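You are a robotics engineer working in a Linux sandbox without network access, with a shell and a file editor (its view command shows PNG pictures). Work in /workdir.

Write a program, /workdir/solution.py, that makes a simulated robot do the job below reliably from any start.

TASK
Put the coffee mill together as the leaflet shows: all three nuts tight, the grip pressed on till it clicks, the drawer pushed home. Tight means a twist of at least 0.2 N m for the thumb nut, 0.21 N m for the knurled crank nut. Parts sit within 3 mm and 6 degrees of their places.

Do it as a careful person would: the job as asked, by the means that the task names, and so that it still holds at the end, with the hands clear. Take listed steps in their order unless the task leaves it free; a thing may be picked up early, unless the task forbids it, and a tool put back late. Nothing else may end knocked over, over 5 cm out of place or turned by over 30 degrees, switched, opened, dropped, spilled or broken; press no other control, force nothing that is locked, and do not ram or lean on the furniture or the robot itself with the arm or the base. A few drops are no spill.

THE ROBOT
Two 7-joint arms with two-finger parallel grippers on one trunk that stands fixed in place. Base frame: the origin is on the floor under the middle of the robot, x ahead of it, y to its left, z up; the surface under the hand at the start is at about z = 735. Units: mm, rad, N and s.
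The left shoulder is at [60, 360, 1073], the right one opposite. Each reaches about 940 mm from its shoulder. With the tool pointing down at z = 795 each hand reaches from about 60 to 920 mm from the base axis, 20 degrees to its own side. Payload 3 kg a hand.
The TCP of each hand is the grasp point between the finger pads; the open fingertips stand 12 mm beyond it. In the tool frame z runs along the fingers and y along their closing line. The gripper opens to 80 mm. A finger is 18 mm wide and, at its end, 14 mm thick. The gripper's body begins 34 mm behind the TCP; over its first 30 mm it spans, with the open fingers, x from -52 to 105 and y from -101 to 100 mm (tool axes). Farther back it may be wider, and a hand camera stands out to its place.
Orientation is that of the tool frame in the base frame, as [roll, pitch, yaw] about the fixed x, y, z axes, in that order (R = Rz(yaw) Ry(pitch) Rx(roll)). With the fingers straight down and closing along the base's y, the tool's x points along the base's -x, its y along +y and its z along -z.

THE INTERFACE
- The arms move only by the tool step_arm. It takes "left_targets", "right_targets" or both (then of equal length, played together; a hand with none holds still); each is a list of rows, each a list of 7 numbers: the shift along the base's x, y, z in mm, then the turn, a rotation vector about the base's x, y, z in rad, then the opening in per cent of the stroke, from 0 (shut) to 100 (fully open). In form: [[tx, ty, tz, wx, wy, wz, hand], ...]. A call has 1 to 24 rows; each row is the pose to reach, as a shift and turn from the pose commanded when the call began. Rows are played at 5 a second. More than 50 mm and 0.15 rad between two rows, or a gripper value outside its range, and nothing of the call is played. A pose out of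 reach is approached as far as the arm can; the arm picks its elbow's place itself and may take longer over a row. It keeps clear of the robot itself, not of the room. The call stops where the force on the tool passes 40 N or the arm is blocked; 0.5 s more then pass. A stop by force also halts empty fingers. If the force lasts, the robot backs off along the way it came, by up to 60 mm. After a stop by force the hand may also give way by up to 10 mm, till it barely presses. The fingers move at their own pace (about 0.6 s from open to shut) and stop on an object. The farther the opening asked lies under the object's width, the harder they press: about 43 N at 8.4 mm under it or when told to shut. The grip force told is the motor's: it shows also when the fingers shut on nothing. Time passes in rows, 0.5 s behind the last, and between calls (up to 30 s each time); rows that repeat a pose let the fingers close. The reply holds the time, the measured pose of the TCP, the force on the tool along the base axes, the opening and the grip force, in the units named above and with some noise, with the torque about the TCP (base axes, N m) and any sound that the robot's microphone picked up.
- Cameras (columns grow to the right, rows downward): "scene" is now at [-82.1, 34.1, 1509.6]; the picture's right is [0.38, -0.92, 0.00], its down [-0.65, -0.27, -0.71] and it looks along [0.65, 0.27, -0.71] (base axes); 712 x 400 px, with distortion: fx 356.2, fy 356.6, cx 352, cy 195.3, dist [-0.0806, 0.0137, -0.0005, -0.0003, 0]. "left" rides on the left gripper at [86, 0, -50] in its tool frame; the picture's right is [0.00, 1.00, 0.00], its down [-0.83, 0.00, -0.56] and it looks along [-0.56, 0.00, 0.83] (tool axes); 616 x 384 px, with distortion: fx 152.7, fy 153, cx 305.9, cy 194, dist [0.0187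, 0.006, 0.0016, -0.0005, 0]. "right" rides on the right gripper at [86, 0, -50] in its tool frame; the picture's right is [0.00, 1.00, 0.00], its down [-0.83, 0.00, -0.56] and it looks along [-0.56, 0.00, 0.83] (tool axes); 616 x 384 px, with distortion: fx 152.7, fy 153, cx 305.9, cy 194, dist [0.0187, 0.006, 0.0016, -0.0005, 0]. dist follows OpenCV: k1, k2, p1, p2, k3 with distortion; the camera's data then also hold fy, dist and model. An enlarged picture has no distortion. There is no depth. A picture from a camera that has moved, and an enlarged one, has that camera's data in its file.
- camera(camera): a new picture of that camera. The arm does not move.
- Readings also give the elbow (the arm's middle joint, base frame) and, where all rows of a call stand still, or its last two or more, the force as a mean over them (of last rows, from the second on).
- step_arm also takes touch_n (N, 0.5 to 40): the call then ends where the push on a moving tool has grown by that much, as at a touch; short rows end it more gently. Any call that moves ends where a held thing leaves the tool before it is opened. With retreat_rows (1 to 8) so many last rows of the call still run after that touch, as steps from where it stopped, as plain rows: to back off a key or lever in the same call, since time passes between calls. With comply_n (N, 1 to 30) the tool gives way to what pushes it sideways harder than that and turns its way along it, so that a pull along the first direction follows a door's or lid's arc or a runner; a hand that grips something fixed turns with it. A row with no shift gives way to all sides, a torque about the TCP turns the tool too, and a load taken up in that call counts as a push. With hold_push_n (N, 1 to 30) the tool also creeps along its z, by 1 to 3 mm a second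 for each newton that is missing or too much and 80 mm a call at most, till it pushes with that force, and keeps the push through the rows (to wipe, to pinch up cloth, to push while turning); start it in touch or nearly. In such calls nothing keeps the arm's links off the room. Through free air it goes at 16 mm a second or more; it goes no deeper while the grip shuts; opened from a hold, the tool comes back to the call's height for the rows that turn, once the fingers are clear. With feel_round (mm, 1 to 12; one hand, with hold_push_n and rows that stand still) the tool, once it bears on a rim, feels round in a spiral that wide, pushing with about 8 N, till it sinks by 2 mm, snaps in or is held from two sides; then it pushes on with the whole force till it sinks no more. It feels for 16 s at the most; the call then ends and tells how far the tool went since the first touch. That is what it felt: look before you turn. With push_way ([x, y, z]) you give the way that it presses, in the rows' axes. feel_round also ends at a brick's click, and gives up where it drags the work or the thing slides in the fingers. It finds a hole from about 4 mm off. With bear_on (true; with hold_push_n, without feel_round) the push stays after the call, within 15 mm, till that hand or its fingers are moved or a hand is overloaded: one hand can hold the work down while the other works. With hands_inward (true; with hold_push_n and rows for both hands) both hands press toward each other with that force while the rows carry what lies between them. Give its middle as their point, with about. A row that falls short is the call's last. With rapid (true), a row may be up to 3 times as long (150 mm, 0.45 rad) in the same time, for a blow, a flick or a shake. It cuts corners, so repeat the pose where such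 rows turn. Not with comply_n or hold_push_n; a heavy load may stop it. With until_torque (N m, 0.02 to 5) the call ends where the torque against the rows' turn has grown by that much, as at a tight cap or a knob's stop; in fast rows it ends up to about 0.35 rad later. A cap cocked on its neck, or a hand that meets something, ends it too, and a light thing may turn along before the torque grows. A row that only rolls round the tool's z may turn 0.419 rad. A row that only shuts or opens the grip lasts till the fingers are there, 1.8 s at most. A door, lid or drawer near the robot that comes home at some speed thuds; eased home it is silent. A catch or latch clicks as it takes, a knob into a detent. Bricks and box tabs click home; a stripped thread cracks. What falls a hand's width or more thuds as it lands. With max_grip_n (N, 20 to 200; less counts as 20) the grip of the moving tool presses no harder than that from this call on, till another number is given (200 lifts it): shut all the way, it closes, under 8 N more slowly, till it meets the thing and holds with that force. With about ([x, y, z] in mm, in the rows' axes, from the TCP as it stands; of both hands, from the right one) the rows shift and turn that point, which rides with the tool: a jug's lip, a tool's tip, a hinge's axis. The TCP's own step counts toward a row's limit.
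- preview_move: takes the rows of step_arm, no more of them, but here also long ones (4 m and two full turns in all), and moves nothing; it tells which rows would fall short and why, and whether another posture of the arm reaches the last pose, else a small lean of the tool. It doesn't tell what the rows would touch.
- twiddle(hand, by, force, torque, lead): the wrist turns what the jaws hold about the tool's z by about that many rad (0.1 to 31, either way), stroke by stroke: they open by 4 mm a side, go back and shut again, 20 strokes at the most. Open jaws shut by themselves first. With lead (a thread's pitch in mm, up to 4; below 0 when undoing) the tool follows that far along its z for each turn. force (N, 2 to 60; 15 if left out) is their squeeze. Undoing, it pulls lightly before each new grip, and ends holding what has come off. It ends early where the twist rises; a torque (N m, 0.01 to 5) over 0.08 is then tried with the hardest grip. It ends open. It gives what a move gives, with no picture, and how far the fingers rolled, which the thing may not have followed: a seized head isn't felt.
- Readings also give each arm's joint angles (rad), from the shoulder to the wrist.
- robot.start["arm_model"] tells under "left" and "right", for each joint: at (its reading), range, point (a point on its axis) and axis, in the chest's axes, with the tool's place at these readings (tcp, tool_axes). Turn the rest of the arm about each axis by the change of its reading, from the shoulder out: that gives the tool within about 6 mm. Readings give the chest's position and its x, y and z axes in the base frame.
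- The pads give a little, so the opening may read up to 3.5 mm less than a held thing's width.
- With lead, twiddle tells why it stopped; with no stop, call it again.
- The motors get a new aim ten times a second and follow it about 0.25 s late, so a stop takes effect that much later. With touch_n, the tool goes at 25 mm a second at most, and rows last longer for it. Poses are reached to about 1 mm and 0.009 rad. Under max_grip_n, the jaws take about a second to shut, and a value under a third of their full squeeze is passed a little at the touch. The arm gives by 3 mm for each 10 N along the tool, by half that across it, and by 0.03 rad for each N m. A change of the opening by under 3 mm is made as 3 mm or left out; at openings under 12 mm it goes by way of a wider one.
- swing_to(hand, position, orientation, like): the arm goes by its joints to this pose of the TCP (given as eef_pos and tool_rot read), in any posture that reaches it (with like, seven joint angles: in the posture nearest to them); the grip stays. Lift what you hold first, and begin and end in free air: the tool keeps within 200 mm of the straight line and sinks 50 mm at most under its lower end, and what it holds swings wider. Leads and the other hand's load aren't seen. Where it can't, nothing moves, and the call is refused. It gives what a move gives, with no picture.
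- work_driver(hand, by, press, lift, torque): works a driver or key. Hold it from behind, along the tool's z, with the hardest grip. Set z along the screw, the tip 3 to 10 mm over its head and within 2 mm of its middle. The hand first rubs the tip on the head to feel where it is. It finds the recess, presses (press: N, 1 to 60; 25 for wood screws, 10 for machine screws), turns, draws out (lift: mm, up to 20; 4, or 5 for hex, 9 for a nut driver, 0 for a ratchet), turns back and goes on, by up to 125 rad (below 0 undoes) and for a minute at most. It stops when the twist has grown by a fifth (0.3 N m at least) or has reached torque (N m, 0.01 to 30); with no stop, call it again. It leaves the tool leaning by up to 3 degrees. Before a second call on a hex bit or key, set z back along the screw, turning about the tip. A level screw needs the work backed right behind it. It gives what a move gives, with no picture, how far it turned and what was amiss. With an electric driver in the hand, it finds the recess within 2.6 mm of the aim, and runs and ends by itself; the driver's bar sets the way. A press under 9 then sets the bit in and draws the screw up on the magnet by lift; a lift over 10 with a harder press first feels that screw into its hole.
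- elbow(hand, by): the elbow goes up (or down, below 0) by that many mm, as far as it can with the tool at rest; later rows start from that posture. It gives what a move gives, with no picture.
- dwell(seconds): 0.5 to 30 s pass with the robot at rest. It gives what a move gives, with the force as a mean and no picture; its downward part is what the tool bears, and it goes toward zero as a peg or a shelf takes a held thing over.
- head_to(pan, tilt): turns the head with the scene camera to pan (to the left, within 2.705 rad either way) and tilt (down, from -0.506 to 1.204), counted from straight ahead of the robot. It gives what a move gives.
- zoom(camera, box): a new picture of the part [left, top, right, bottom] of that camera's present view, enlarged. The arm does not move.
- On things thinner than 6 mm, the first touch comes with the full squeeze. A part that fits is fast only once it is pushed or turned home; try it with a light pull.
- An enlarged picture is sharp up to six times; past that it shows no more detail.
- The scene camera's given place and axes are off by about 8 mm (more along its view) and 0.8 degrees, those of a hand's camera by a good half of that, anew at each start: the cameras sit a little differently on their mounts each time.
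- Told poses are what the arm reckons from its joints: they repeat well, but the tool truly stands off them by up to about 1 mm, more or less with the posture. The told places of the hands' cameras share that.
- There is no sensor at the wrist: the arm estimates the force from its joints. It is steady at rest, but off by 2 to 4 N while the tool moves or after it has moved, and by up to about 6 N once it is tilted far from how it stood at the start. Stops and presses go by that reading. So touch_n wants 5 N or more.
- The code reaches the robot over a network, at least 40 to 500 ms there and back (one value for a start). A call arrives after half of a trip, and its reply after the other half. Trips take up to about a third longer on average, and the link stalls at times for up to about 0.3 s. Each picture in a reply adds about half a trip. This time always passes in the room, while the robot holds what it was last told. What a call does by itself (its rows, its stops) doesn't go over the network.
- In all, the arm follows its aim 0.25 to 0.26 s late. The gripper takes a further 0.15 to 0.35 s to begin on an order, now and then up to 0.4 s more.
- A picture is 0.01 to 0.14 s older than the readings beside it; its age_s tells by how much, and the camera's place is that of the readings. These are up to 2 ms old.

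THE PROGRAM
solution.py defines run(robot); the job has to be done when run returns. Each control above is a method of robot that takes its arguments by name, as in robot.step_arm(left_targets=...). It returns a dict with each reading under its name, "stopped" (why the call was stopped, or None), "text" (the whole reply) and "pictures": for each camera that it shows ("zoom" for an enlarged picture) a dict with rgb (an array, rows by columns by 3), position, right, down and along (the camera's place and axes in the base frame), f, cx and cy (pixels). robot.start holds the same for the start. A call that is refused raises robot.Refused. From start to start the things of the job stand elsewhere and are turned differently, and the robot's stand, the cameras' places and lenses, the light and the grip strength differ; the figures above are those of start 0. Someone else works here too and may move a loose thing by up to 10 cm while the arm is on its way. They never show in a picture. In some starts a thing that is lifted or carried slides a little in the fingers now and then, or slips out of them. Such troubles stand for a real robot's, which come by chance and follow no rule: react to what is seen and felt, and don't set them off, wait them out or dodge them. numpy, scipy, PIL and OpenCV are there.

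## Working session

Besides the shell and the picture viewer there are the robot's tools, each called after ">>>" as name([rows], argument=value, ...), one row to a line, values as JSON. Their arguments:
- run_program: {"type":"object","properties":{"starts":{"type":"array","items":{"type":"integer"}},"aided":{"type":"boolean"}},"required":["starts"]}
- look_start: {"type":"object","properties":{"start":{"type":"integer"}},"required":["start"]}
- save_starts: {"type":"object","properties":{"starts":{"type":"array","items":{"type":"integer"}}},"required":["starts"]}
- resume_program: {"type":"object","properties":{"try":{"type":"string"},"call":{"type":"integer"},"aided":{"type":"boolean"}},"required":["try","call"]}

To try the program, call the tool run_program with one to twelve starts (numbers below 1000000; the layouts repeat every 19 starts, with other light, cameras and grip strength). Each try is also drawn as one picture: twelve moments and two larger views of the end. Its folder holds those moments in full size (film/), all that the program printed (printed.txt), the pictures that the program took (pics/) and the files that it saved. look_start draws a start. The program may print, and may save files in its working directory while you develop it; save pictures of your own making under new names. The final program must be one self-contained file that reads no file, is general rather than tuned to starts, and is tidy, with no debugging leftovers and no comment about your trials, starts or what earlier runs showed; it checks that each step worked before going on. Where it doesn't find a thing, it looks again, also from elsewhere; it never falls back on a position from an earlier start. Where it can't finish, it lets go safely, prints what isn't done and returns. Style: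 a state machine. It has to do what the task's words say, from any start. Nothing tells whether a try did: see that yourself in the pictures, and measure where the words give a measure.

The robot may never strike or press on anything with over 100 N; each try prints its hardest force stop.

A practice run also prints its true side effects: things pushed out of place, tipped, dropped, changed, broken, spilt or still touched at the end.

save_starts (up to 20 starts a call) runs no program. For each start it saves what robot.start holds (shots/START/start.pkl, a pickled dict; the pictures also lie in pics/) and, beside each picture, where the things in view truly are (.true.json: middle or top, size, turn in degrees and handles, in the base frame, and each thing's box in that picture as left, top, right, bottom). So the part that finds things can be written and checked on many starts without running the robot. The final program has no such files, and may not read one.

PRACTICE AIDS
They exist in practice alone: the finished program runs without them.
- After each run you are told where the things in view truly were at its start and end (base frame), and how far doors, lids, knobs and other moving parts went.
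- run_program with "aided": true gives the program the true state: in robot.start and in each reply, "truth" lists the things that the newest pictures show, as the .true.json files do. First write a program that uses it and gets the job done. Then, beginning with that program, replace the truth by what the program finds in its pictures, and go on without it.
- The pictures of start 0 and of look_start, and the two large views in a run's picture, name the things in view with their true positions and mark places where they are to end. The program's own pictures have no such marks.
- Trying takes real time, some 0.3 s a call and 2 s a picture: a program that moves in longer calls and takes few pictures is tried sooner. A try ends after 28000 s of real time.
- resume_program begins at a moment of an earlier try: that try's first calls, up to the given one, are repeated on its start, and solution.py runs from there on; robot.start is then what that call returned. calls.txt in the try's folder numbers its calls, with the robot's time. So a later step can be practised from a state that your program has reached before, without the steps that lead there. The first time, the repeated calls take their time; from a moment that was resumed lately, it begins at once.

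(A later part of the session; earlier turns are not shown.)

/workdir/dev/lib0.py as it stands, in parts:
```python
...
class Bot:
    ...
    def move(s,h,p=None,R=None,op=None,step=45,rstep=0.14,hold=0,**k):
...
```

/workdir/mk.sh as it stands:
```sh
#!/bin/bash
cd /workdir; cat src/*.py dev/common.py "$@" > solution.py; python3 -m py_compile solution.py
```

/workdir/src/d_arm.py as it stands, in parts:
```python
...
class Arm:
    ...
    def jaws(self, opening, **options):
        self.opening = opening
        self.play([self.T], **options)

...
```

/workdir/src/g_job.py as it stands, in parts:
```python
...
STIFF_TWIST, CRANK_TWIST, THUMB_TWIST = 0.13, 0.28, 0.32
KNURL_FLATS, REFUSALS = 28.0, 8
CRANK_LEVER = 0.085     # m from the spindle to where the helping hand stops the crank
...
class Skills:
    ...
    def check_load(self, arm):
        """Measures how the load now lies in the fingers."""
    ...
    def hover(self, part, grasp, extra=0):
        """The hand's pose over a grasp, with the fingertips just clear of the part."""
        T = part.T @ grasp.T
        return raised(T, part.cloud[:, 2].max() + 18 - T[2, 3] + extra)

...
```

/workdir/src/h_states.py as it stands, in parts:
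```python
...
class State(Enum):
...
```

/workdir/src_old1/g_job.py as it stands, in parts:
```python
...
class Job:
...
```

```bash
cd /workdir && sed -i 's/KNURL_FLATS, REFUSALS = 28.0, 8/KNURL_FLATS, REFUSALS = 28.0, 10/' src/g_job.py && cat > dev/e_stop.py <<'EOF'
_oc=Job.on_check
def on_check(j):
    r=_oc(j)
    return State.FINISH if j.part.name=='spindle' else r
Job.on_check=on_check
EOF
./mk.sh dev/trace.py dev/e_stop.py; grep -v "^   FOUND" runs/053_start28/log.txt | cut -c1-180 | head -40; cat runs/053_start28/printed.txt runs/053_start43/printed.txt
```

```text
>>> on_survey None t 0.0 w None call 0
   [27] find case 0.65 True [588.4  389.8  734.54] yaw 32.18 tilt [-0.02  0.04]
   [27] find leaflet 0.50 True [873.27 596.15 734.41] yaw -88.02 tilt [-0.    0.01]
   [27] find bridge 0.84 True [505.92 716.1  734.37] yaw 84.42 tilt [0.01 0.01]
   [27] find hopper 0.79 True [761.7  695.13 734.51] yaw -0.00 tilt [ 0. -0.]
   [27] find ring 0.73 True [575.85 613.09 734.5 ] yaw 96.95 tilt [-0. -0.]
   [27] find crank 0.69 True [509.68 159.47 734.51] yaw -111.11 tilt [0.01 0.  ]
   [27] find stand 0.66 True [663.1  553.09 734.5 ] yaw 82.64 tilt [-0.   -0.01]
   [27] find drawer 0.64 True [657.09 189.74 734.48] yaw -74.37 tilt [-0.04 -0.  ]
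   [27] find thumb 0.80 True [718.86  84.37 734.49] yaw 0.00 tilt [-0.  0.]
   [27] find grip 0.78 True [ 667.31 -103.04  734.49] yaw 0.00 tilt [-0.  0.]
   [27] find knurled 0.77 True [701.5    3.11 734.51] yaw -0.00 tilt [ 0. -0.]
   [27] find thumb 0.75 True [848.18 170.33 734.48] yaw 0.00 tilt [0. 0.]
>>> PLAN ring 3.4 left True [ 0.  0. 21.] yaw -150.00 tilt [0. 0.]
>>> on_fetch ring t 14.8 w 79.9 call 27
   [30] fit ring [575.07 611.76 735.16] yaw -98.82 tilt [ 0.03 -0.01] share 0.80 | moved [-0.57 -0.86  0.67] yaw -1.93 tilt [ 0.03 -0.01]
>>> PLAN ring 3.3 left True [ 0.  0. 21.] yaw 30.00 tilt [0. 0.]
>>> on_fetch ring t 51.7 w 57.0 call 30
   [32] fit ring [574.98 611.82 735.2 ] yaw -98.53 tilt [ 0.03 -0.02] share 0.81 | moved [-0.05 -0.1   0.04] yaw 0.29 tilt [ 0.01 -0.01]
   [34] fit ring [576.98 615.04 735.21] yaw -98.53 tilt [ 0.03 -0.01] share 0.01 | moved [0.77 0.12 0.01] yaw 0.00 tilt [0. 0.]
fetch: the ring is not where it was
>>> on_recover ring t 58.1 w 57.0 call 34
>>> on_search ring t 63.4 w 67.1 call 36
   SPOT 41 ring [574.97 611.82] TRUE [([506.0, 590.0, 748.0], -98.0, 0)]
   [41] fit ring [517.48 603.58 755.17] yaw -92.60 tilt [68.5  57.36] share 0.47 | moved [0.85 0.52 1.31] yaw 0.15 tilt [ 1.49 -2.8 ]
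   [41] recognise ring 0.29 0.29 [-1.35 -0.05 -0.05] lean 89 [517.48 603.58 755.17] yaw -92.60 tilt [68.5  57.36]
   [41] fit ring [515.47 607.15 755.61] yaw -80.85 tilt [69.66 58.79] share 0.44 | moved [1.86 1.95 0.51] yaw -0.05 tilt [1.34 0.2 ]
   [41] recognise ring 0.23 0.23 [-1.22 -0.07 -0.06] lean 91 [515.47 607.15 755.61] yaw -80.85 tilt [69.66 58.79]
   [41] fit ring [520.   601.99 755.71] yaw -67.62 tilt [85.36 31.35] share 0.43 | moved [1.35 0.72 0.79] yaw -0.09 tilt [ 2.02 -2.79]
   [41] recognise ring 0.24 0.24 [-1.26 -0.07 -0.05] lean 91 [520.   601.99 755.71] yaw -67.62 tilt [85.36 31.35]
   [41] fit ring [518.17 602.54 755.46] yaw -72.65 tilt [84.45 30.64] share 0.52 | moved [-0.28 -0.14 -0.17] yaw 0.11 tilt [ 0.02 -0.53]
   [41] recognise ring 0.26 0.26 [-1.32 -0.05 -0.03] lean 90 [518.17 602.54 755.46] yaw -72.65 tilt [84.45 30.64]
   [41] fit ring [521.07 600.93 755.67] yaw -42.97 tilt [90.73 -0.02] share 0.38 | moved [-0.59  0.18  0.75] yaw 0.01 tilt [0.73 1.47]
   [41] recognise ring 0.19 0.19 [-1.33 -0.05 -0.03] lean 91 [521.07 600.93 755.67] yaw -42.97 tilt [90.73 -0.02]
   [41] fit ring [488.   609.14 755.49] yaw 35.90 tilt [89.97  0.05] share 0.42 | moved [-0.29 -0.    1.08] yaw -0.03 tilt [-0.03  2.6 ]
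   [41] recognise ring 0.23 0.23 [-0.5  -0.04 -0.02] lean 90 [488.   609.14 755.49] yaw 35.90 tilt [89.97  0.05]
   [41] fit ring [517.   606.14 755.77] yaw -25.01 tilt [ 85.97 -31.38] share 0.44 | moved [ 0.13  0.35 -0.04] yaw 0.01 tilt [ 1.11 -1.39]
   [41] recognise ring 0.24 0.24 [-1.08 -0.07 -0.07] lean 92 [517.   606.14 755.77] yaw -25.01 tilt [ 85.97 -31.38]
   [41] fit ring [518.32 602.36 755.38] yaw -32.53 tilt [ 84.41 -30.79] share 0.43 | moved [-0.08  0.   -0.17] yaw -0.01 tilt [-0.27 -0.29]
   [41] recognise ring 0.24 0.24 [-1.34 -0.05 -0.03] lean 90 [518.32 602.36 755.38] yaw -32.53 tilt [ 84.41 -30.79]
Not done: spindle, hopper, bridge, thumb1, thumb2, crank, knurled, grip, drawer
Not done: spindle, hopper, bridge, thumb1, thumb2, crank, knurled, grip, drawer
```

>>> run_program(starts=[28,43], aided=true)

```text
start 28: the program ran to its end; ended at 192 s after 99 calls; force stops 0; side effects: none; picture: runs/061_start28/film.png
truly, at the start (base frame, mm): coffee mill case middle [587.0, 388.0, 808.0], turned 32.0 degrees; ring burr middle [575.0, 611.0, 748.0], turned -98.0 degrees; burr spindle middle [662.0, 551.0, 804.0], turned -98.0 degrees; brass mill hopper middle [761.0, 693.0, 757.0], turned 100.0 degrees; bearing bridge middle [506.0, 715.0, 740.0], turned 84.0 degrees; mill crank middle [497.0, 123.0, 748.0], turned -111.0 degrees; wooden mill drawer middle [689.0, 198.0, 754.0], turned -74.0 degrees; thumb nut middle [720.0, 84.0, 742.0], turned -4.0 degrees; thumb nut middle [850.0, 170.0, 742.0], turned -147.0 degrees; knurled crank nut middle [699.0, 1.0, 745.0], turned 120.0 degrees; crank grip middle [665.0, -105.0, 752.0], turned -107.0 degrees; spindle block middle [662.0, 551.0, 742.0], turned -98.0 degrees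; table up button middle [395.0, -60.0, 692.0], slid to -0.0 (shut 0.0, open 2.0); table down button middle [395.0, -103.0, 692.0], slid to -0.0 (shut 0.0, open 2.0)
truly, at the end (base frame, mm): coffee mill case middle [587.0, 388.0, 808.0], turned 32.0 degrees; ring burr middle [588.0, 388.0, 814.0], turned -148.0 degrees; burr spindle middle [587.0, 388.0, 852.0], turned -149.0 degrees; brass mill hopper middle [761.0, 693.0, 757.0], turned 100.0 degrees; bearing bridge middle [506.0, 715.0, 740.0], turned 84.0 degrees; mill crank middle [497.0, 123.0, 748.0], turned -111.0 degrees; wooden mill drawer middle [689.0, 198.0, 754.0], turned -74.0 degrees; thumb nut middle [720.0, 84.0, 742.0], turned -4.0 degrees; thumb nut middle [850.0, 170.0, 742.0], turned -147.0 degrees; knurled crank nut middle [699.0, 1.0, 745.0], turned 120.0 degrees; crank grip middle [665.0, -105.0, 752.0], turned -107.0 degrees
truly, parts that move: table up button slides from 0 (shut) to 2 (open) mm: -0 at the start, -0 to -0 on the way, -0 at the end; table down button slides from 0 (shut) to 2 (open) mm: -0 at the start, -0 to -0 on the way, -0 at the end; sit-stand table top slides from 0 (shut) to 400 (open) mm: -0 at the start, -0 to -0 on the way, -0 at the end
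Not done: hopper, bridge, thumb1, thumb2, crank, knurled, grip, drawer

start 43: the program ran to its end; ended at 200 s after 104 calls; force stops 0; side effects: none; picture: runs/061_start43/film.png
truly, at the start (base frame, mm): coffee mill case middle [685.0, 387.0, 808.0], turned -92.0 degrees; ring burr middle [726.0, 540.0, 748.0], turned -13.0 degrees; burr spindle middle [595.0, 522.0, 804.0], turned -93.0 degrees; brass mill hopper middle [469.0, 489.0, 757.0], turned -124.0 degrees; bearing bridge middle [602.0, 698.0, 740.0], turned 23.0 degrees; mill crank middle [643.0, 154.0, 748.0], turned -58.0 degrees; wooden mill drawer middle [487.0, 358.0, 754.0], turned 79.0 degrees; thumb nut middle [505.0, -12.0, 742.0], turned -130.0 degrees; thumb nut middle [544.0, 247.0, 742.0], turned -57.0 degrees; knurled crank nut middle [725.0, -81.0, 745.0], turned -129.0 degrees; crank grip middle [608.0, 12.0, 752.0], turned -84.0 degrees; spindle block middle [595.0, 522.0, 742.0], turned -93.0 degrees; table up button middle [395.0, -60.0, 692.0], slid to -0.0 (shut 0.0, open 2.0)
truly, at the end (base frame, mm): coffee mill case middle [685.0, 387.0, 808.0], turned -92.0 degrees; ring burr middle [684.0, 387.0, 814.0], turned 88.0 degrees; burr spindle middle [684.0, 388.0, 852.0], turned -91.0 degrees; brass mill hopper middle [469.0, 489.0, 757.0], turned -124.0 degrees; bearing bridge middle [602.0, 698.0, 740.0], turned 23.0 degrees; mill crank middle [643.0, 154.0, 748.0], turned -58.0 degrees; wooden mill drawer middle [487.0, 358.0, 754.0], turned 79.0 degrees; thumb nut middle [505.0, -12.0, 742.0], turned -130.0 degrees; thumb nut middle [544.0, 247.0, 742.0], turned -57.0 degrees; knurled crank nut middle [725.0, -81.0, 745.0], turned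 -129.0 degrees; crank grip middle [608.0, 12.0, 752.0], turned -84.0 degrees
truly, parts that move: table up button slides from 0 (shut) to 2 (open) mm: -0 at the start, -0 to -0 on the way, -0 at the end; table down button slides from 0 (shut) to 2 (open) mm: -0 at the start, -0 to -0 on the way, -0 at the end; sit-stand table top slides from 0 (shut) to 400 (open) mm: -0 at the start, -0 to -0 on the way, -0 at the end
Not done: hopper, bridge, thumb1, thumb2, crank, knurled, grip, drawer
```

```bash
cd /workdir; for s in 28 43; do echo == $s; grep -vE "^   FOUND|recognise| fit | find " runs/061_start$s/log.txt | cut -c1-170 | tail -28; done
```

```text
== 28
   [52] confirm ring 0.67 0 lean 0 [574.96 610.63 735.22] yaw 79.09 tilt [-0.02  0.02]
   [52] confirm ring 0.36 0 lean 179 [574.91 610.6  762.27] yaw 27.89 tilt [160.68  79.88]
   [52] confirm ring 0.61 0.05 lean 0 [575.09 610.52 735.33] yaw 79.34 tilt [-0.41  0.16]
   [52] confirm ring 0.67 0 lean 0 [574.96 610.63 735.22] yaw 79.09 tilt [-0.02  0.02]
   [52] confirm ring 0.36 0 lean 179 [574.91 610.6  762.27] yaw 27.78 tilt [160.6   80.04]
   [52] confirm ring 0.26 0.05 lean 179 [574.89 610.58 762.34] yaw 25.41 tilt [147.88 101.61]
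   [52] confirm ring 0.62 0 lean 0 [574.94 610.61 735.21] yaw 95.83 tilt [-0.    0.03]
   [52] confirm ring 0.31 0 lean 179 [574.91 610.59 762.27] yaw 21.07 tilt [143.93 107.17]
   CONFIRM [52] ring 0.67 lean 0 [575. 611. 749.]
   SPOTTED True [574.96 610.63 735.22] yaw 79.09 tilt [-0.02  0.02] [574.95 610.64 748.72]
>>> PLAN ring 3.3 left True [ 0.  0. 21.] yaw -150.00 tilt [0. 0.]
>>> on_fetch ring t 118.4 w 79.7 call 52
>>> on_fit ring t 136.6 w 40.6 call 63
   [69] down 0 [-0.08  0.41  6.78] yaw -0.20 tilt [-0.37 -0.27]
   [70] seen [-0.08  0.41  6.78] yaw -0.20 tilt [-0.37 -0.27]
>>> on_check ring t 151.1 w 49.6 call 72
   [74] inspect ring 0.97 [ 0.76 -0.3   0.15] yaw 0.49 tilt [-0.02 -0.19]
   TRUE [([588.0, 388.0, 814.0], -148.0, 0)] case [([587.0, 388.0, 808.0], 32.0, 0)] crank [([497.0, 123.0, 748.0], -111.0, 0)]
>>> PLAN spindle 0.0 left True [ 0.  0. 90.] yaw -90.00 tilt [0. 0.]
>>> on_fetch spindle t 151.1 w 49.6 call 74
>>> on_fit spindle t 165.1 w 11.5 call 83
   [90] down 0 [-0.65 -0.08 -0.49] yaw -0.19 tilt [ 0.17 -0.18]
   [91] seen [-0.65 -0.08 -0.49] yaw -0.19 tilt [ 0.17 -0.18]
>>> on_check spindle t 183.8 w 20.4 call 93
   [95] inspect spindle 0.86 [-0.51 -0.27  0.37] yaw 4.64 tilt [-0.07 -0.08]
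   TRUE [([587.0, 388.0, 852.0], -149.0, 0)] case [([587.0, 388.0, 808.0], 32.0, 0)] crank [([497.0, 123.0, 748.0], -111.0, 0)]
>>> on_finish spindle t 183.8 w 20.4 call 95
Not done: hopper, bridge, thumb1, thumb2, crank, knurled, grip, drawer
== 43
   [51] confirm ring 0.69 0 lean 0 [730.08 544.82 734.47] yaw 162.88 tilt [-0.03  0.01]
   [51] confirm ring 0.38 0 lean 180 [730.04 544.82 761.49] yaw 118.02 tilt [166.42  68.03]
   CONFIRM [51] ring 0.69 lean 0 [730. 545. 748.]
   SPOTTED True [730.08 544.82 734.47] yaw 162.88 tilt [-0.03  0.01] [730.08 544.81 747.97]
>>> PLAN ring 4.9 left True [ 0.  0. 21.] yaw 135.00 tilt [0. 0.]
>>> on_fetch ring t 118.2 w 79.8 call 51
>>> on_fit ring t 136.8 w 42.0 call 62
   ! 68 step_arm ["stopped in row 7 (left hand): TOUCH"]
   [68] down 0 [ 0.14 -0.04 13.2 ] yaw -0.21 tilt [-0.14  0.08]
   ! 70 step_arm ["stopped in row 5 (left hand): TOUCH"]
   [70] down 1 [ 0.18  0.06 12.7 ] yaw 0.48 tilt [ 0.15 -0.05]
   ! 72 step_arm ["stopped in row 5 (left hand): TOUCH"]
   [72] down 2 [-0.11 -0.05 12.8 ] yaw -0.44 tilt [ 0.15 -0.05]
   [74] down 3 [0.33 0.22 6.2 ] yaw 0.08 tilt [-0.27 -0.21]
   [75] seen [ 0.55 -0.06  6.27] yaw -0.14 tilt [-0.86 -0.74]
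>>> on_check ring t 159.9 w 51.0 call 77
   [79] inspect ring 0.96 [ 0.1  -0.58  0.05] yaw 0.42 tilt [0.04 0.04]
   TRUE [([684.0, 387.0, 814.0], 88.0, 0)] case [([685.0, 387.0, 808.0], -92.0, 0)] crank [([643.0, 154.0, 748.0], -58.0, 0)]
>>> PLAN spindle 0.0 left True [ 0.  0. 90.] yaw -120.00 tilt [0. 0.]
>>> on_fetch spindle t 159.9 w 51.0 call 79
>>> on_fit spindle t 172.8 w 11.6 call 88
   [95] down 0 [ 0.25  0.01 -0.02] yaw -0.39 tilt [-0.11  0.07]
   [96] seen [ 0.25  0.01 -0.02] yaw -0.39 tilt [-0.11  0.07]
>>> on_check spindle t 191.7 w 20.6 call 98
   [100] inspect spindle 0.93 [ 0.45  0.05 -0.43] yaw 86.34 tilt [-0.22 -0.51]
   TRUE [([684.0, 388.0, 852.0], -91.0, 0)] case [([685.0, 387.0, 808.0], -92.0, 0)] crank [([643.0, 154.0, 748.0], -58.0, 0)]
>>> on_finish spindle t 191.7 w 20.6 call 100
Not done: hopper, bridge, thumb1, thumb2, crank, knurled, grip, drawer
```

```bash
cd /workdir && for s in 28 43; do echo == $s; grep -vE "^   FOUND|recognise| fit | find |onfirm" runs/053_start$s/log.txt | cut -c1-170 | grep -A9 "PLAN spindle" | head -12; done
cat > dev/e_stop2.py <<'EOF'
_pk=Job.pick; ONCE=[]
def pick(j,arm,part,grasp,earlier):
    if part.kind=='spindle' and not ONCE:
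        ONCE.append(1)
        arm.move(j.hover(part,grasp),pace=12); arm.jaws(0)
        part.held,part.width,part.share,arm.load=inv(grasp.T),11.5,.85,part
        j.check_load(arm)
    _pk(j,arm,part,grasp,earlier)
Job.pick=pick
EOF
./mk.sh dev/trace.py dev/e_stop.py dev/e_stop2.py
```

```text
== 28
>>> PLAN spindle 0.0 left True [ 0.  0. 90.] yaw -90.00 tilt [0. 0.]
>>> on_fetch spindle t 154.1 w 49.6 call 68
fetch: the spindle has left the fingers
>>> on_recover spindle t 166.8 w 4.9 call 76
>>> on_search spindle t 170.2 w 14.8 call 78
   SPOT 83 spindle [662.22 551.76] TRUE [([662.0, 551.0, 804.0], -100.0, 0)]
   CONFIRM [89] spindle -0.05 lean 75 [650. 432. 759.]
   CONFIRM [97] spindle 0.18 lean 86 [874. 567. 752.]
   SPOTTED False [662.04 551.69 778.07] yaw 85.31 tilt [0.19 0.1 ] [662.22 551.76 833.17]
   SPOT 103 spindle [662.22 551.76] TRUE [([662.0, 551.0, 804.0], -100.0, 0)]
== 43
>>> PLAN spindle 0.0 left True [ 0.  0. 90.] yaw -120.00 tilt [0. 0.]
>>> on_fetch spindle t 105.3 w 49.6 call 64
fetch: the spindle has left the fingers
>>> on_recover spindle t 117.5 w 4.9 call 72
>>> on_search spindle t 121.0 w 14.8 call 74
   SPOT 79 spindle [595.69 521.62] TRUE [([595.0, 522.0, 804.0], -93.0, 0)]
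   CONFIRM [86] spindle -0.05 lean 95 [677. 460. 746.]
   CONFIRM [90] spindle -0.02 lean 40 [632. 375. 787.]
   SPOTTED False [595.49 521.86 777.73] yaw 85.20 tilt [ 0.22 -0.24] [595.69 521.62 832.83]
   SPOT 98 spindle [595.69 521.62] TRUE [([595.0, 522.0, 804.0], -93.0, 0)]
```

>>> run_program(starts=[28,43,36,33], aided=true)

```text
start 28: the program ran to its end; ended at 441 s after 165 calls; force stops 0; side effects: none; picture: runs/062_start28/film.png
truly, at the start (base frame, mm): coffee mill case middle [587.0, 388.0, 808.0], turned 32.0 degrees; ring burr middle [575.0, 611.0, 748.0], turned -98.0 degrees; burr spindle middle [662.0, 551.0, 804.0], turned -98.0 degrees; brass mill hopper middle [761.0, 693.0, 757.0], turned 100.0 degrees; bearing bridge middle [506.0, 715.0, 740.0], turned 84.0 degrees; mill crank middle [497.0, 123.0, 748.0], turned -111.0 degrees; wooden mill drawer middle [689.0, 198.0, 754.0], turned -74.0 degrees; thumb nut middle [720.0, 84.0, 742.0], turned -4.0 degrees; thumb nut middle [850.0, 170.0, 742.0], turned -147.0 degrees; knurled crank nut middle [699.0, 1.0, 745.0], turned 120.0 degrees; crank grip middle [665.0, -105.0, 752.0], turned -107.0 degrees; spindle block middle [662.0, 551.0, 742.0], turned -98.0 degrees; table up button middle [395.0, -60.0, 692.0], slid to -0.0 (shut 0.0, open 2.0); table down button middle [395.0, -103.0, 692.0], slid to -0.0 (shut 0.0, open 2.0)
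truly, at the end (base frame, mm): coffee mill case middle [587.0, 388.0, 808.0], turned 32.0 degrees; ring burr middle [588.0, 389.0, 814.0], turned -148.0 degrees; burr spindle middle [587.0, 389.0, 852.0], turned -148.0 degrees; brass mill hopper middle [761.0, 693.0, 757.0], turned 100.0 degrees; bearing bridge middle [506.0, 715.0, 740.0], turned 84.0 degrees; mill crank middle [497.0, 123.0, 748.0], turned -111.0 degrees; wooden mill drawer middle [689.0, 198.0, 754.0], turned -74.0 degrees; thumb nut middle [720.0, 84.0, 742.0], turned -4.0 degrees; thumb nut middle [850.0, 170.0, 742.0], turned -147.0 degrees; knurled crank nut middle [699.0, 1.0, 745.0], turned 120.0 degrees; crank grip middle [665.0, -105.0, 752.0], turned -107.0 degrees
truly, parts that move: table up button slides from 0 (shut) to 2 (open) mm: -0 at the start, -0 to -0 on the way, -0 at the end; table down button slides from 0 (shut) to 2 (open) mm: -0 at the start, -0 to -0 on the way, -0 at the end; sit-stand table top slides from 0 (shut) to 400 (open) mm: -0 at the start, -0 to -0 on the way, -0 at the end
Not done: hopper, bridge, thumb1, thumb2, crank, knurled, grip, drawer

start 43: the program ran to its end; ended at 252 s after 122 calls; force stops 0; side effects: none; picture: runs/062_start43/film.png
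truly, at the start (base frame, mm): coffee mill case middle [685.0, 387.0, 808.0], turned -92.0 degrees; ring burr middle [726.0, 540.0, 748.0], turned -13.0 degrees; burr spindle middle [595.0, 522.0, 804.0], turned -93.0 degrees; brass mill hopper middle [469.0, 489.0, 757.0], turned -124.0 degrees; bearing bridge middle [602.0, 698.0, 740.0], turned 23.0 degrees; mill crank middle [643.0, 154.0, 748.0], turned -58.0 degrees; wooden mill drawer middle [487.0, 358.0, 754.0], turned 79.0 degrees; thumb nut middle [505.0, -12.0, 742.0], turned -130.0 degrees; thumb nut middle [544.0, 247.0, 742.0], turned -57.0 degrees; knurled crank nut middle [725.0, -81.0, 745.0], turned -129.0 degrees; crank grip middle [608.0, 12.0, 752.0], turned -84.0 degrees; spindle block middle [595.0, 522.0, 742.0], turned -93.0 degrees; table up button middle [395.0, -60.0, 692.0], slid to -0.0 (shut 0.0, open 2.0)
truly, at the end (base frame, mm): coffee mill case middle [685.0, 387.0, 808.0], turned -92.0 degrees; ring burr middle [684.0, 388.0, 814.0], turned -92.0 degrees; burr spindle middle [684.0, 387.0, 852.0], turned -88.0 degrees; brass mill hopper middle [469.0, 489.0, 757.0], turned -124.0 degrees; bearing bridge middle [602.0, 698.0, 740.0], turned 23.0 degrees; mill crank middle [643.0, 154.0, 748.0], turned -58.0 degrees; wooden mill drawer middle [487.0, 358.0, 754.0], turned 79.0 degrees; thumb nut middle [505.0, -12.0, 742.0], turned -130.0 degrees; thumb nut middle [544.0, 247.0, 742.0], turned -57.0 degrees; knurled crank nut middle [725.0, -81.0, 745.0], turned -129.0 degrees; crank grip middle [608.0, 12.0, 752.0], turned -84.0 degrees
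truly, parts that move: table up button slides from 0 (shut) to 2 (open) mm: -0 at the start, -0 to -0 on the way, -0 at the end; table down button slides from 0 (shut) to 2 (open) mm: -0 at the start, -0 to -0 on the way, -0 at the end; sit-stand table top slides from 0 (shut) to 400 (open) mm: -0 at the start, -0 to -0 on the way, -0 at the end
Not done: hopper, bridge, thumb1, thumb2, crank, knurled, grip, drawer

start 36: the program ran to its end; ended at 1101 s after 215 calls; force stops 0; side effects: none; picture: runs/062_start36/film.png
truly, at the start (base frame, mm): coffee mill case middle [666.0, -118.0, 808.0], turned -16.0 degrees; ring burr middle [514.0, -172.0, 748.0], turned -110.0 degrees; burr spindle middle [715.0, -340.0, 804.0], turned -55.0 degrees; brass mill hopper middle [570.0, -474.0, 757.0], turned -72.0 degrees; bearing bridge middle [538.0, 18.0, 740.0], turned -179.0 degrees; mill crank middle [742.0, -488.0, 748.0], turned -94.0 degrees; wooden mill drawer middle [820.0, -593.0, 754.0], turned 174.0 degrees; thumb nut middle [611.0, -782.0, 742.0], turned -98.0 degrees; thumb nut middle [613.0, -385.0, 742.0], turned -44.0 degrees; knurled crank nut middle [491.0, -612.0, 745.0], turned 81.0 degrees; crank grip middle [565.0, -648.0, 752.0], turned -158.0 degrees; spindle block middle [715.0, -340.0, 742.0], turned -55.0 degrees
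truly, at the end (base frame, mm): coffee mill case middle [666.0, -118.0, 808.0], turned -16.0 degrees; ring burr middle [666.0, -118.0, 814.0], turned -16.0 degrees; burr spindle middle [666.0, -118.0, 852.0], turned -20.0 degrees; brass mill hopper middle [570.0, -474.0, 757.0], turned -72.0 degrees; bearing bridge middle [538.0, 18.0, 740.0], turned -179.0 degrees; mill crank middle [742.0, -488.0, 748.0], turned -94.0 degrees; wooden mill drawer middle [820.0, -593.0, 754.0], turned 174.0 degrees; thumb nut middle [611.0, -782.0, 742.0], turned -98.0 degrees; thumb nut middle [613.0, -385.0, 742.0], turned -44.0 degrees; knurled crank nut middle [491.0, -612.0, 745.0], turned 81.0 degrees; crank grip middle [565.0, -648.0, 752.0], turned -158.0 degrees
truly, parts that move: sit-stand table top slides from 0 (shut) to 400 (open) mm: -0 at the start, -0 to -0 on the way, -0 at the end; table up button slides from 0 (shut) to 2 (open) mm: -0 at the start, -0 to -0 on the way, -0 at the end; table down button slides from 0 (shut) to 2 (open) mm: -0 at the start, -0 to -0 on the way, -0 at the end
Not done: hopper, bridge, thumb1, thumb2, crank, knurled, grip, drawer

start 33: the program ran to its end; ended at 218 s after 124 calls; force stops 0; side effects: none; picture: runs/062_start33/film.png
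truly, at the start (base frame, mm): coffee mill case middle [615.0, 409.0, 808.0], turned -2.0 degrees; ring burr middle [499.0, 634.0, 748.0], turned -20.0 degrees; burr spindle middle [637.0, 546.0, 804.0], turned -86.0 degrees; brass mill hopper middle [633.0, 706.0, 757.0], turned -125.0 degrees; bearing bridge middle [458.0, 813.0, 740.0], turned 143.0 degrees; mill crank middle [533.0, 267.0, 748.0], turned -136.0 degrees; wooden mill drawer middle [523.0, -43.0, 754.0], turned -77.0 degrees; thumb nut middle [732.0, 339.0, 742.0], turned -42.0 degrees; thumb nut middle [711.0, 257.0, 742.0], turned -38.0 degrees; knurled crank nut middle [466.0, 98.0, 745.0], turned 119.0 degrees; crank grip middle [640.0, 240.0, 752.0], turned 3.0 degrees; table up button middle [345.0, -10.0, 692.0], slid to -0.0 (shut 0.0, open 2.0); table down button middle [345.0, -53.0, 692.0], slid to -0.0 (shut 0.0, open 2.0); spindle block middle [637.0, 546.0, 742.0], turned -86.0 degrees
truly, at the end (base frame, mm): coffee mill case middle [615.0, 409.0, 808.0], turned -2.0 degrees; ring burr middle [616.0, 409.0, 814.0], turned -2.0 degrees; burr spindle middle [615.0, 408.0, 852.0], turned -90.0 degrees; brass mill hopper middle [633.0, 706.0, 757.0], turned -125.0 degrees; bearing bridge middle [458.0, 813.0, 740.0], turned 143.0 degrees; mill crank middle [533.0, 267.0, 748.0], turned -136.0 degrees; wooden mill drawer middle [523.0, -43.0, 754.0], turned -77.0 degrees; thumb nut middle [732.0, 339.0, 742.0], turned -42.0 degrees; thumb nut middle [711.0, 257.0, 742.0], turned -38.0 degrees; knurled crank nut middle [466.0, 98.0, 745.0], turned 119.0 degrees; crank grip middle [640.0, 240.0, 752.0], turned 3.0 degrees
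truly, parts that move: table up button slides from 0 (shut) to 2 (open) mm: -0 at the start, -0 to -0 on the way, -0 at the end; table down button slides from 0 (shut) to 2 (open) mm: -0 at the start, -0 to -0 on the way, -0 at the end; sit-stand table top slides from 0 (shut) to 400 (open) mm: -0 at the start, -0 to -0 on the way, -0 at the end
Not done: hopper, bridge, thumb1, thumb2, crank, knurled, grip, drawer
```

```bash
cd /workdir; for s in 28 43 36 33; do echo == $s; grep -vE "^   FOUND|recognise| fit | find | confirm|TOUCH| down " runs/062_start$s/log.txt | cut -c1-150 | grep -A60 "has left" | head -50; done
```

```text
== 28
fetch: the spindle has left the fingers
>>> on_recover spindle t 324.8 w 0.0 call 120
>>> on_search spindle t 328.1 w 9.9 call 122
   CONFIRM [126] spindle 0.61 lean 0 [662. 552. 804.]
>>> PLAN spindle 0.0 left True [ 0.  0. 90.] yaw -90.00 tilt [0. 0.]
>>> on_fetch spindle t 353.9 w 79.7 call 126
fetch: the spindle has left the fingers
>>> on_recover spindle t 369.4 w 4.9 call 134
>>> on_search spindle t 373.1 w 14.8 call 136
   CONFIRM [140] spindle 0.61 lean 0 [661. 551. 804.]
>>> PLAN spindle 0.0 left True [ 0.  0. 90.] yaw -90.00 tilt [0. 0.]
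>>> on_fetch spindle t 399.0 w 79.9 call 140
>>> on_fit spindle t 414.0 w 11.5 call 149
   [157] seen [ 0.55 -0.17 -0.24] yaw -0.08 tilt [ 0.17 -0.33]
>>> on_check spindle t 433.0 w 20.4 call 159
   [161] inspect spindle 0.86 [-0.02 -0.03  0.28] yaw 4.77 tilt [-0.11 -0.01]
   TRUE [([587.0, 389.0, 852.0], -148.0, 0)] case [([587.0, 388.0, 808.0], 32.0, 0)] crank [([497.0, 123.0, 748.0], -111.0, 0)]
>>> on_finish spindle t 433.0 w 20.4 call 161
Not done: hopper, bridge, thumb1, thumb2, crank, knurled, grip, drawer
== 43
fetch: the spindle has left the fingers
>>> on_recover spindle t 184.5 w 0.0 call 91
>>> on_search spindle t 187.7 w 9.9 call 93
   CONFIRM [97] spindle 0.63 lean 0 [595. 522. 804.]
>>> PLAN spindle 0.0 left True [ 0.  0. 90.] yaw -30.00 tilt [0. 0.]
>>> on_fetch spindle t 211.6 w 80.0 call 97
>>> on_fit spindle t 226.3 w 11.6 call 106
   [114] seen [ 0.19 -0.95  0.21] yaw -0.00 tilt [-0.27  0.21]
>>> on_check spindle t 243.8 w 20.6 call 116
   [118] inspect spindle 0.91 [-0.2  -0.11  0.18] yaw 0.55 tilt [0.23 0.45]
   TRUE [([684.0, 387.0, 852.0], -88.0, 0)] case [([685.0, 387.0, 808.0], -92.0, 0)] crank [([643.0, 154.0, 748.0], -58.0, 0)]
>>> on_finish spindle t 243.8 w 20.6 call 118
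Not done: hopper, bridge, thumb1, thumb2, crank, knurled, grip, drawer
== 36
fetch: the spindle has left the fingers
>>> on_recover spindle t 1041.0 w 0.0 call 183
>>> on_search spindle t 1044.3 w 9.9 call 185
   CONFIRM [189] spindle 0.59 lean 0 [ 715. -340.  803.]
>>> PLAN spindle 0.0 right True [ 0.  0. 90.] yaw 0.00 tilt [0. 0.]
>>> on_fetch spindle t 1055.6 w 80.0 call 189
>>> on_fit spindle t 1071.7 w 11.5 call 198
   [206] seen [ 0.02 -0.54  0.02] yaw 0.07 tilt [-0.47  0.17]
>>> on_check spindle t 1091.3 w 20.5 call 208
   [210] inspect spindle 0.75 [-0.03 -0.25 -0.12] yaw 86.20 tilt [0.79 0.06]
   TRUE [([666.0, -118.0, 852.0], -20.0, 0)] case [([666.0, -118.0, 808.0], -16.0, 0)] crank [([742.0, -488.0, 748.0], -94.0, 0)]
>>> on_finish spindle t 1091.3 w 20.5 call 210
Not done: hopper, bridge, thumb1, thumb2, crank, knurled, grip, drawer
== 33
fetch: the spindle has left the fingers
>>> on_recover spindle t 158.3 w 0.0 call 93
>>> on_search spindle t 162.0 w 10.0 call 95
   CONFIRM [99] spindle 0.67 lean 0 [637. 546. 803.]
>>> PLAN spindle 0.0 left True [ 0.  0. 90.] yaw -30.00 tilt [0. 0.]
>>> on_fetch spindle t 173.4 w 80.0 call 99
>>> on_fit spindle t 190.5 w 11.2 call 108
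   [116] seen [ 0.41 -0.89 -0.35] yaw -0.10 tilt [-0.27 -0.21]
>>> on_check spindle t 208.4 w 20.2 call 118
   [120] inspect spindle 0.89 [ 0.02 -0.74 -0.06] yaw 5.00 tilt [0.06 0.06]
   TRUE [([615.0, 408.0, 852.0], -90.0, 0)] case [([615.0, 409.0, 808.0], -2.0, 0)] crank [([533.0, 267.0, 748.0], -136.0, 0)]
>>> on_finish spindle t 208.4 w 20.2 call 120
Not done: hopper, bridge, thumb1, thumb2, crank, knurled, grip, drawer
```

```bash
cd /workdir && for s in 36 28; do echo == $s; grep -vE "^   FOUND|recognise| fit | find | confirm|TOUCH| down " runs/062_start$s/log.txt | cut -c1-150 | grep -B90 -m1 "PLAN spindle"; done
```

```text
== 36
>>> on_survey None t 0.0 w None call 0
>>> on_search None t 16.3 w None call 27
   SPOT 33 crank [ 702.16 -127.37] TRUE [([742.0, -488.0, 748.0], -94.0, 0)]
   CONFIRM [46] crank 0.09 lean 171 [ 854. -422.  741.]
   SPOTTED False [ 663.93 -116.81  734.18] yaw -15.45 tilt [-0.02  0.06] [ 702.16 -127.37  747.64]
   SPOT 51 crank [ 702.16 -127.37] TRUE [([742.0, -488.0, 748.0], -94.0, 0)]
   CONFIRM [56] crank 0.19 lean 79 [550.  15. 750.]
   CONFIRM [67] crank 0.04 lean 170 [ 857. -425.  741.]
   SPOTTED False [ 663.93 -116.81  734.18] yaw -15.45 tilt [-0.02  0.06] [ 702.16 -127.37  747.64]
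   SPOT 73 crank [ 702.16 -127.37] TRUE [([742.0, -488.0, 748.0], -94.0, 0)]
   SPOTTED False [ 663.93 -116.81  734.18] yaw -15.45 tilt [-0.02  0.06] [ 702.16 -127.37  747.64]
   SPOT 87 crank [ 663.93 -116.81] TRUE [([742.0, -488.0, 748.0], -94.0, 0)]
   CONFIRM [98] crank 0.12 lean 169 [404. -86. 741.]
   SPOTTED False [ 663.93 -116.81  734.18] yaw -15.45 tilt [-0.02  0.06] [ 702.16 -127.37  747.64]
   SPOT 104 crank [ 663.93 -116.81] TRUE [([742.0, -488.0, 748.0], -94.0, 0)]
   CONFIRM [110] crank 0.13 lean 170 [601. -72. 741.]
   SPOTTED False [ 663.93 -116.81  734.18] yaw -15.45 tilt [-0.02  0.06] [ 702.16 -127.37  747.64]
   SPOT 121 crank [ 620.   -893.91] TRUE [([742.0, -488.0, 748.0], -94.0, 0)]
   CONFIRM [129] crank 0.19 lean 173 [ 399. -826.  741.]
   CONFIRM [134] crank 0.19 lean 168 [ 404. -784.  741.]
   SPOTTED False [ 663.93 -116.81  734.18] yaw -15.45 tilt [-0.02  0.06] [ 702.16 -127.37  747.64]
   SPOT 139 crank [ 620.   -661.91] TRUE [([742.0, -488.0, 748.0], -94.0, 0)]
   CONFIRM [144] crank 0.52 lean 0 [ 741. -489.  748.]
   SPOTTED True [ 743.82 -449.38  734.09] yaw -93.57 tilt [-0.04  0.  ] [ 741.36 -488.95  747.59]
>>> PLAN ring 3.4 right True [ 0.  0. 21.] yaw -45.00 tilt [0. 0.]
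>>> on_fetch ring t 970.9 w 80.0 call 144
>>> on_fit ring t 993.1 w 41.9 call 154
   [175] seen [-0.92 -0.07  7.02] yaw 0.73 tilt [0.64 0.48]
>>> on_check ring t 1030.2 w 50.9 call 177
   [179] inspect ring 0.96 [-0.65  0.58 -0.18] yaw 0.78 tilt [0.11 0.3 ]
   TRUE [([666.0, -118.0, 814.0], -16.0, 0)] case [([666.0, -118.0, 808.0], -16.0, 0)] crank [([742.0, -488.0, 748.0], -94.0, 0)]
>>> PLAN spindle 0.0 right True [ 0.  0. 90.] yaw 0.00 tilt [0. 0.]
== 28
>>> on_survey None t 0.0 w None call 0
>>> PLAN ring 3.4 left True [ 0.  0. 21.] yaw -150.00 tilt [0. 0.]
>>> on_fetch ring t 15.5 w 79.9 call 27
>>> PLAN ring 3.3 left True [ 0.  0. 21.] yaw 30.00 tilt [0. 0.]
>>> on_fetch ring t 52.2 w 57.0 call 30
>>> on_fit ring t 63.5 w 40.7 call 39
   ! 40 step_arm ['heard: thud', 'stopped in row 9 (left hand): the held thing left the tool; the commanded pose is now the measured one']
fit: the left arm did not arrive (stopped in row 9 (left hand): the held thing left the tool; the commanded pose is now the measured one)
>>> on_recover ring t 66.2 w 30.0 call 40
>>> on_search ring t 68.8 w 40.0 call 42
   SPOT 47 ring [584.13 457.88] TRUE [([569.0, 508.0, 748.0], -122.0, 0)]
   CONFIRM [53] ring 0.71 lean 0 [569. 509. 749.]
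   SPOTTED True [568.82 509.19 735.52] yaw 58.02 tilt [0.01 0.02] [568.82 509.19 749.02]
>>> PLAN ring 6.4 left False [ 0.  0. 27.] yaw 75.00 tilt [-0.   25.78]
>>> on_fetch ring t 125.5 w 79.9 call 53
fetch: the ring is not between the fingers
>>> on_recover ring t 144.3 w 48.2 call 62
>>> on_search ring t 149.5 w 58.2 call 64
   SPOT 70 ring [568.31 509.89] TRUE [([566.0, 506.0, 748.0], -122.0, 0)]
   CONFIRM [76] ring 0.73 lean 0 [567. 507. 749.]
   SPOTTED True [566.67 506.67 735.29] yaw 58.66 tilt [-0.03  0.01] [566.66 506.68 748.79]
>>> PLAN ring 6.6 left False [ 0.  0. 27.] yaw -105.00 tilt [  0.   -25.78]
>>> on_fetch ring t 208.5 w 79.9 call 76
fetch: the ring is not where it was
>>> on_recover ring t 227.0 w 57.0 call 82
>>> on_search ring t 232.1 w 67.1 call 84
   SPOT 89 ring [566.57 506.97] TRUE [([545.0, 597.0, 748.0], -126.0, 0)]
   CONFIRM [94] ring 0.62 lean 0 [545. 598. 749.]
   SPOTTED True [545.12 597.64 735.35] yaw 54.60 tilt [-0.02  0.02] [545.12 597.64 748.85]
>>> PLAN ring 3.2 left True [ 0.  0. 21.] yaw -30.00 tilt [0. 0.]
>>> on_fetch ring t 286.2 w 79.9 call 94
>>> on_fit ring t 301.4 w 40.7 call 104
   [111] seen [ 0.35 -0.16  6.35] yaw -0.07 tilt [ 0.1  -0.13]
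>>> on_check ring t 316.0 w 49.6 call 113
   [115] inspect ring 0.94 [0.68 0.09 0.07] yaw 0.89 tilt [ 0.03 -0.12]
   TRUE [([588.0, 389.0, 814.0], -148.0, 0)] case [([587.0, 388.0, 808.0], 32.0, 0)] crank [([497.0, 123.0, 748.0], -111.0, 0)]
>>> PLAN spindle 0.0 left True [ 0.  0. 90.] yaw -90.00 tilt [0. 0.]
```

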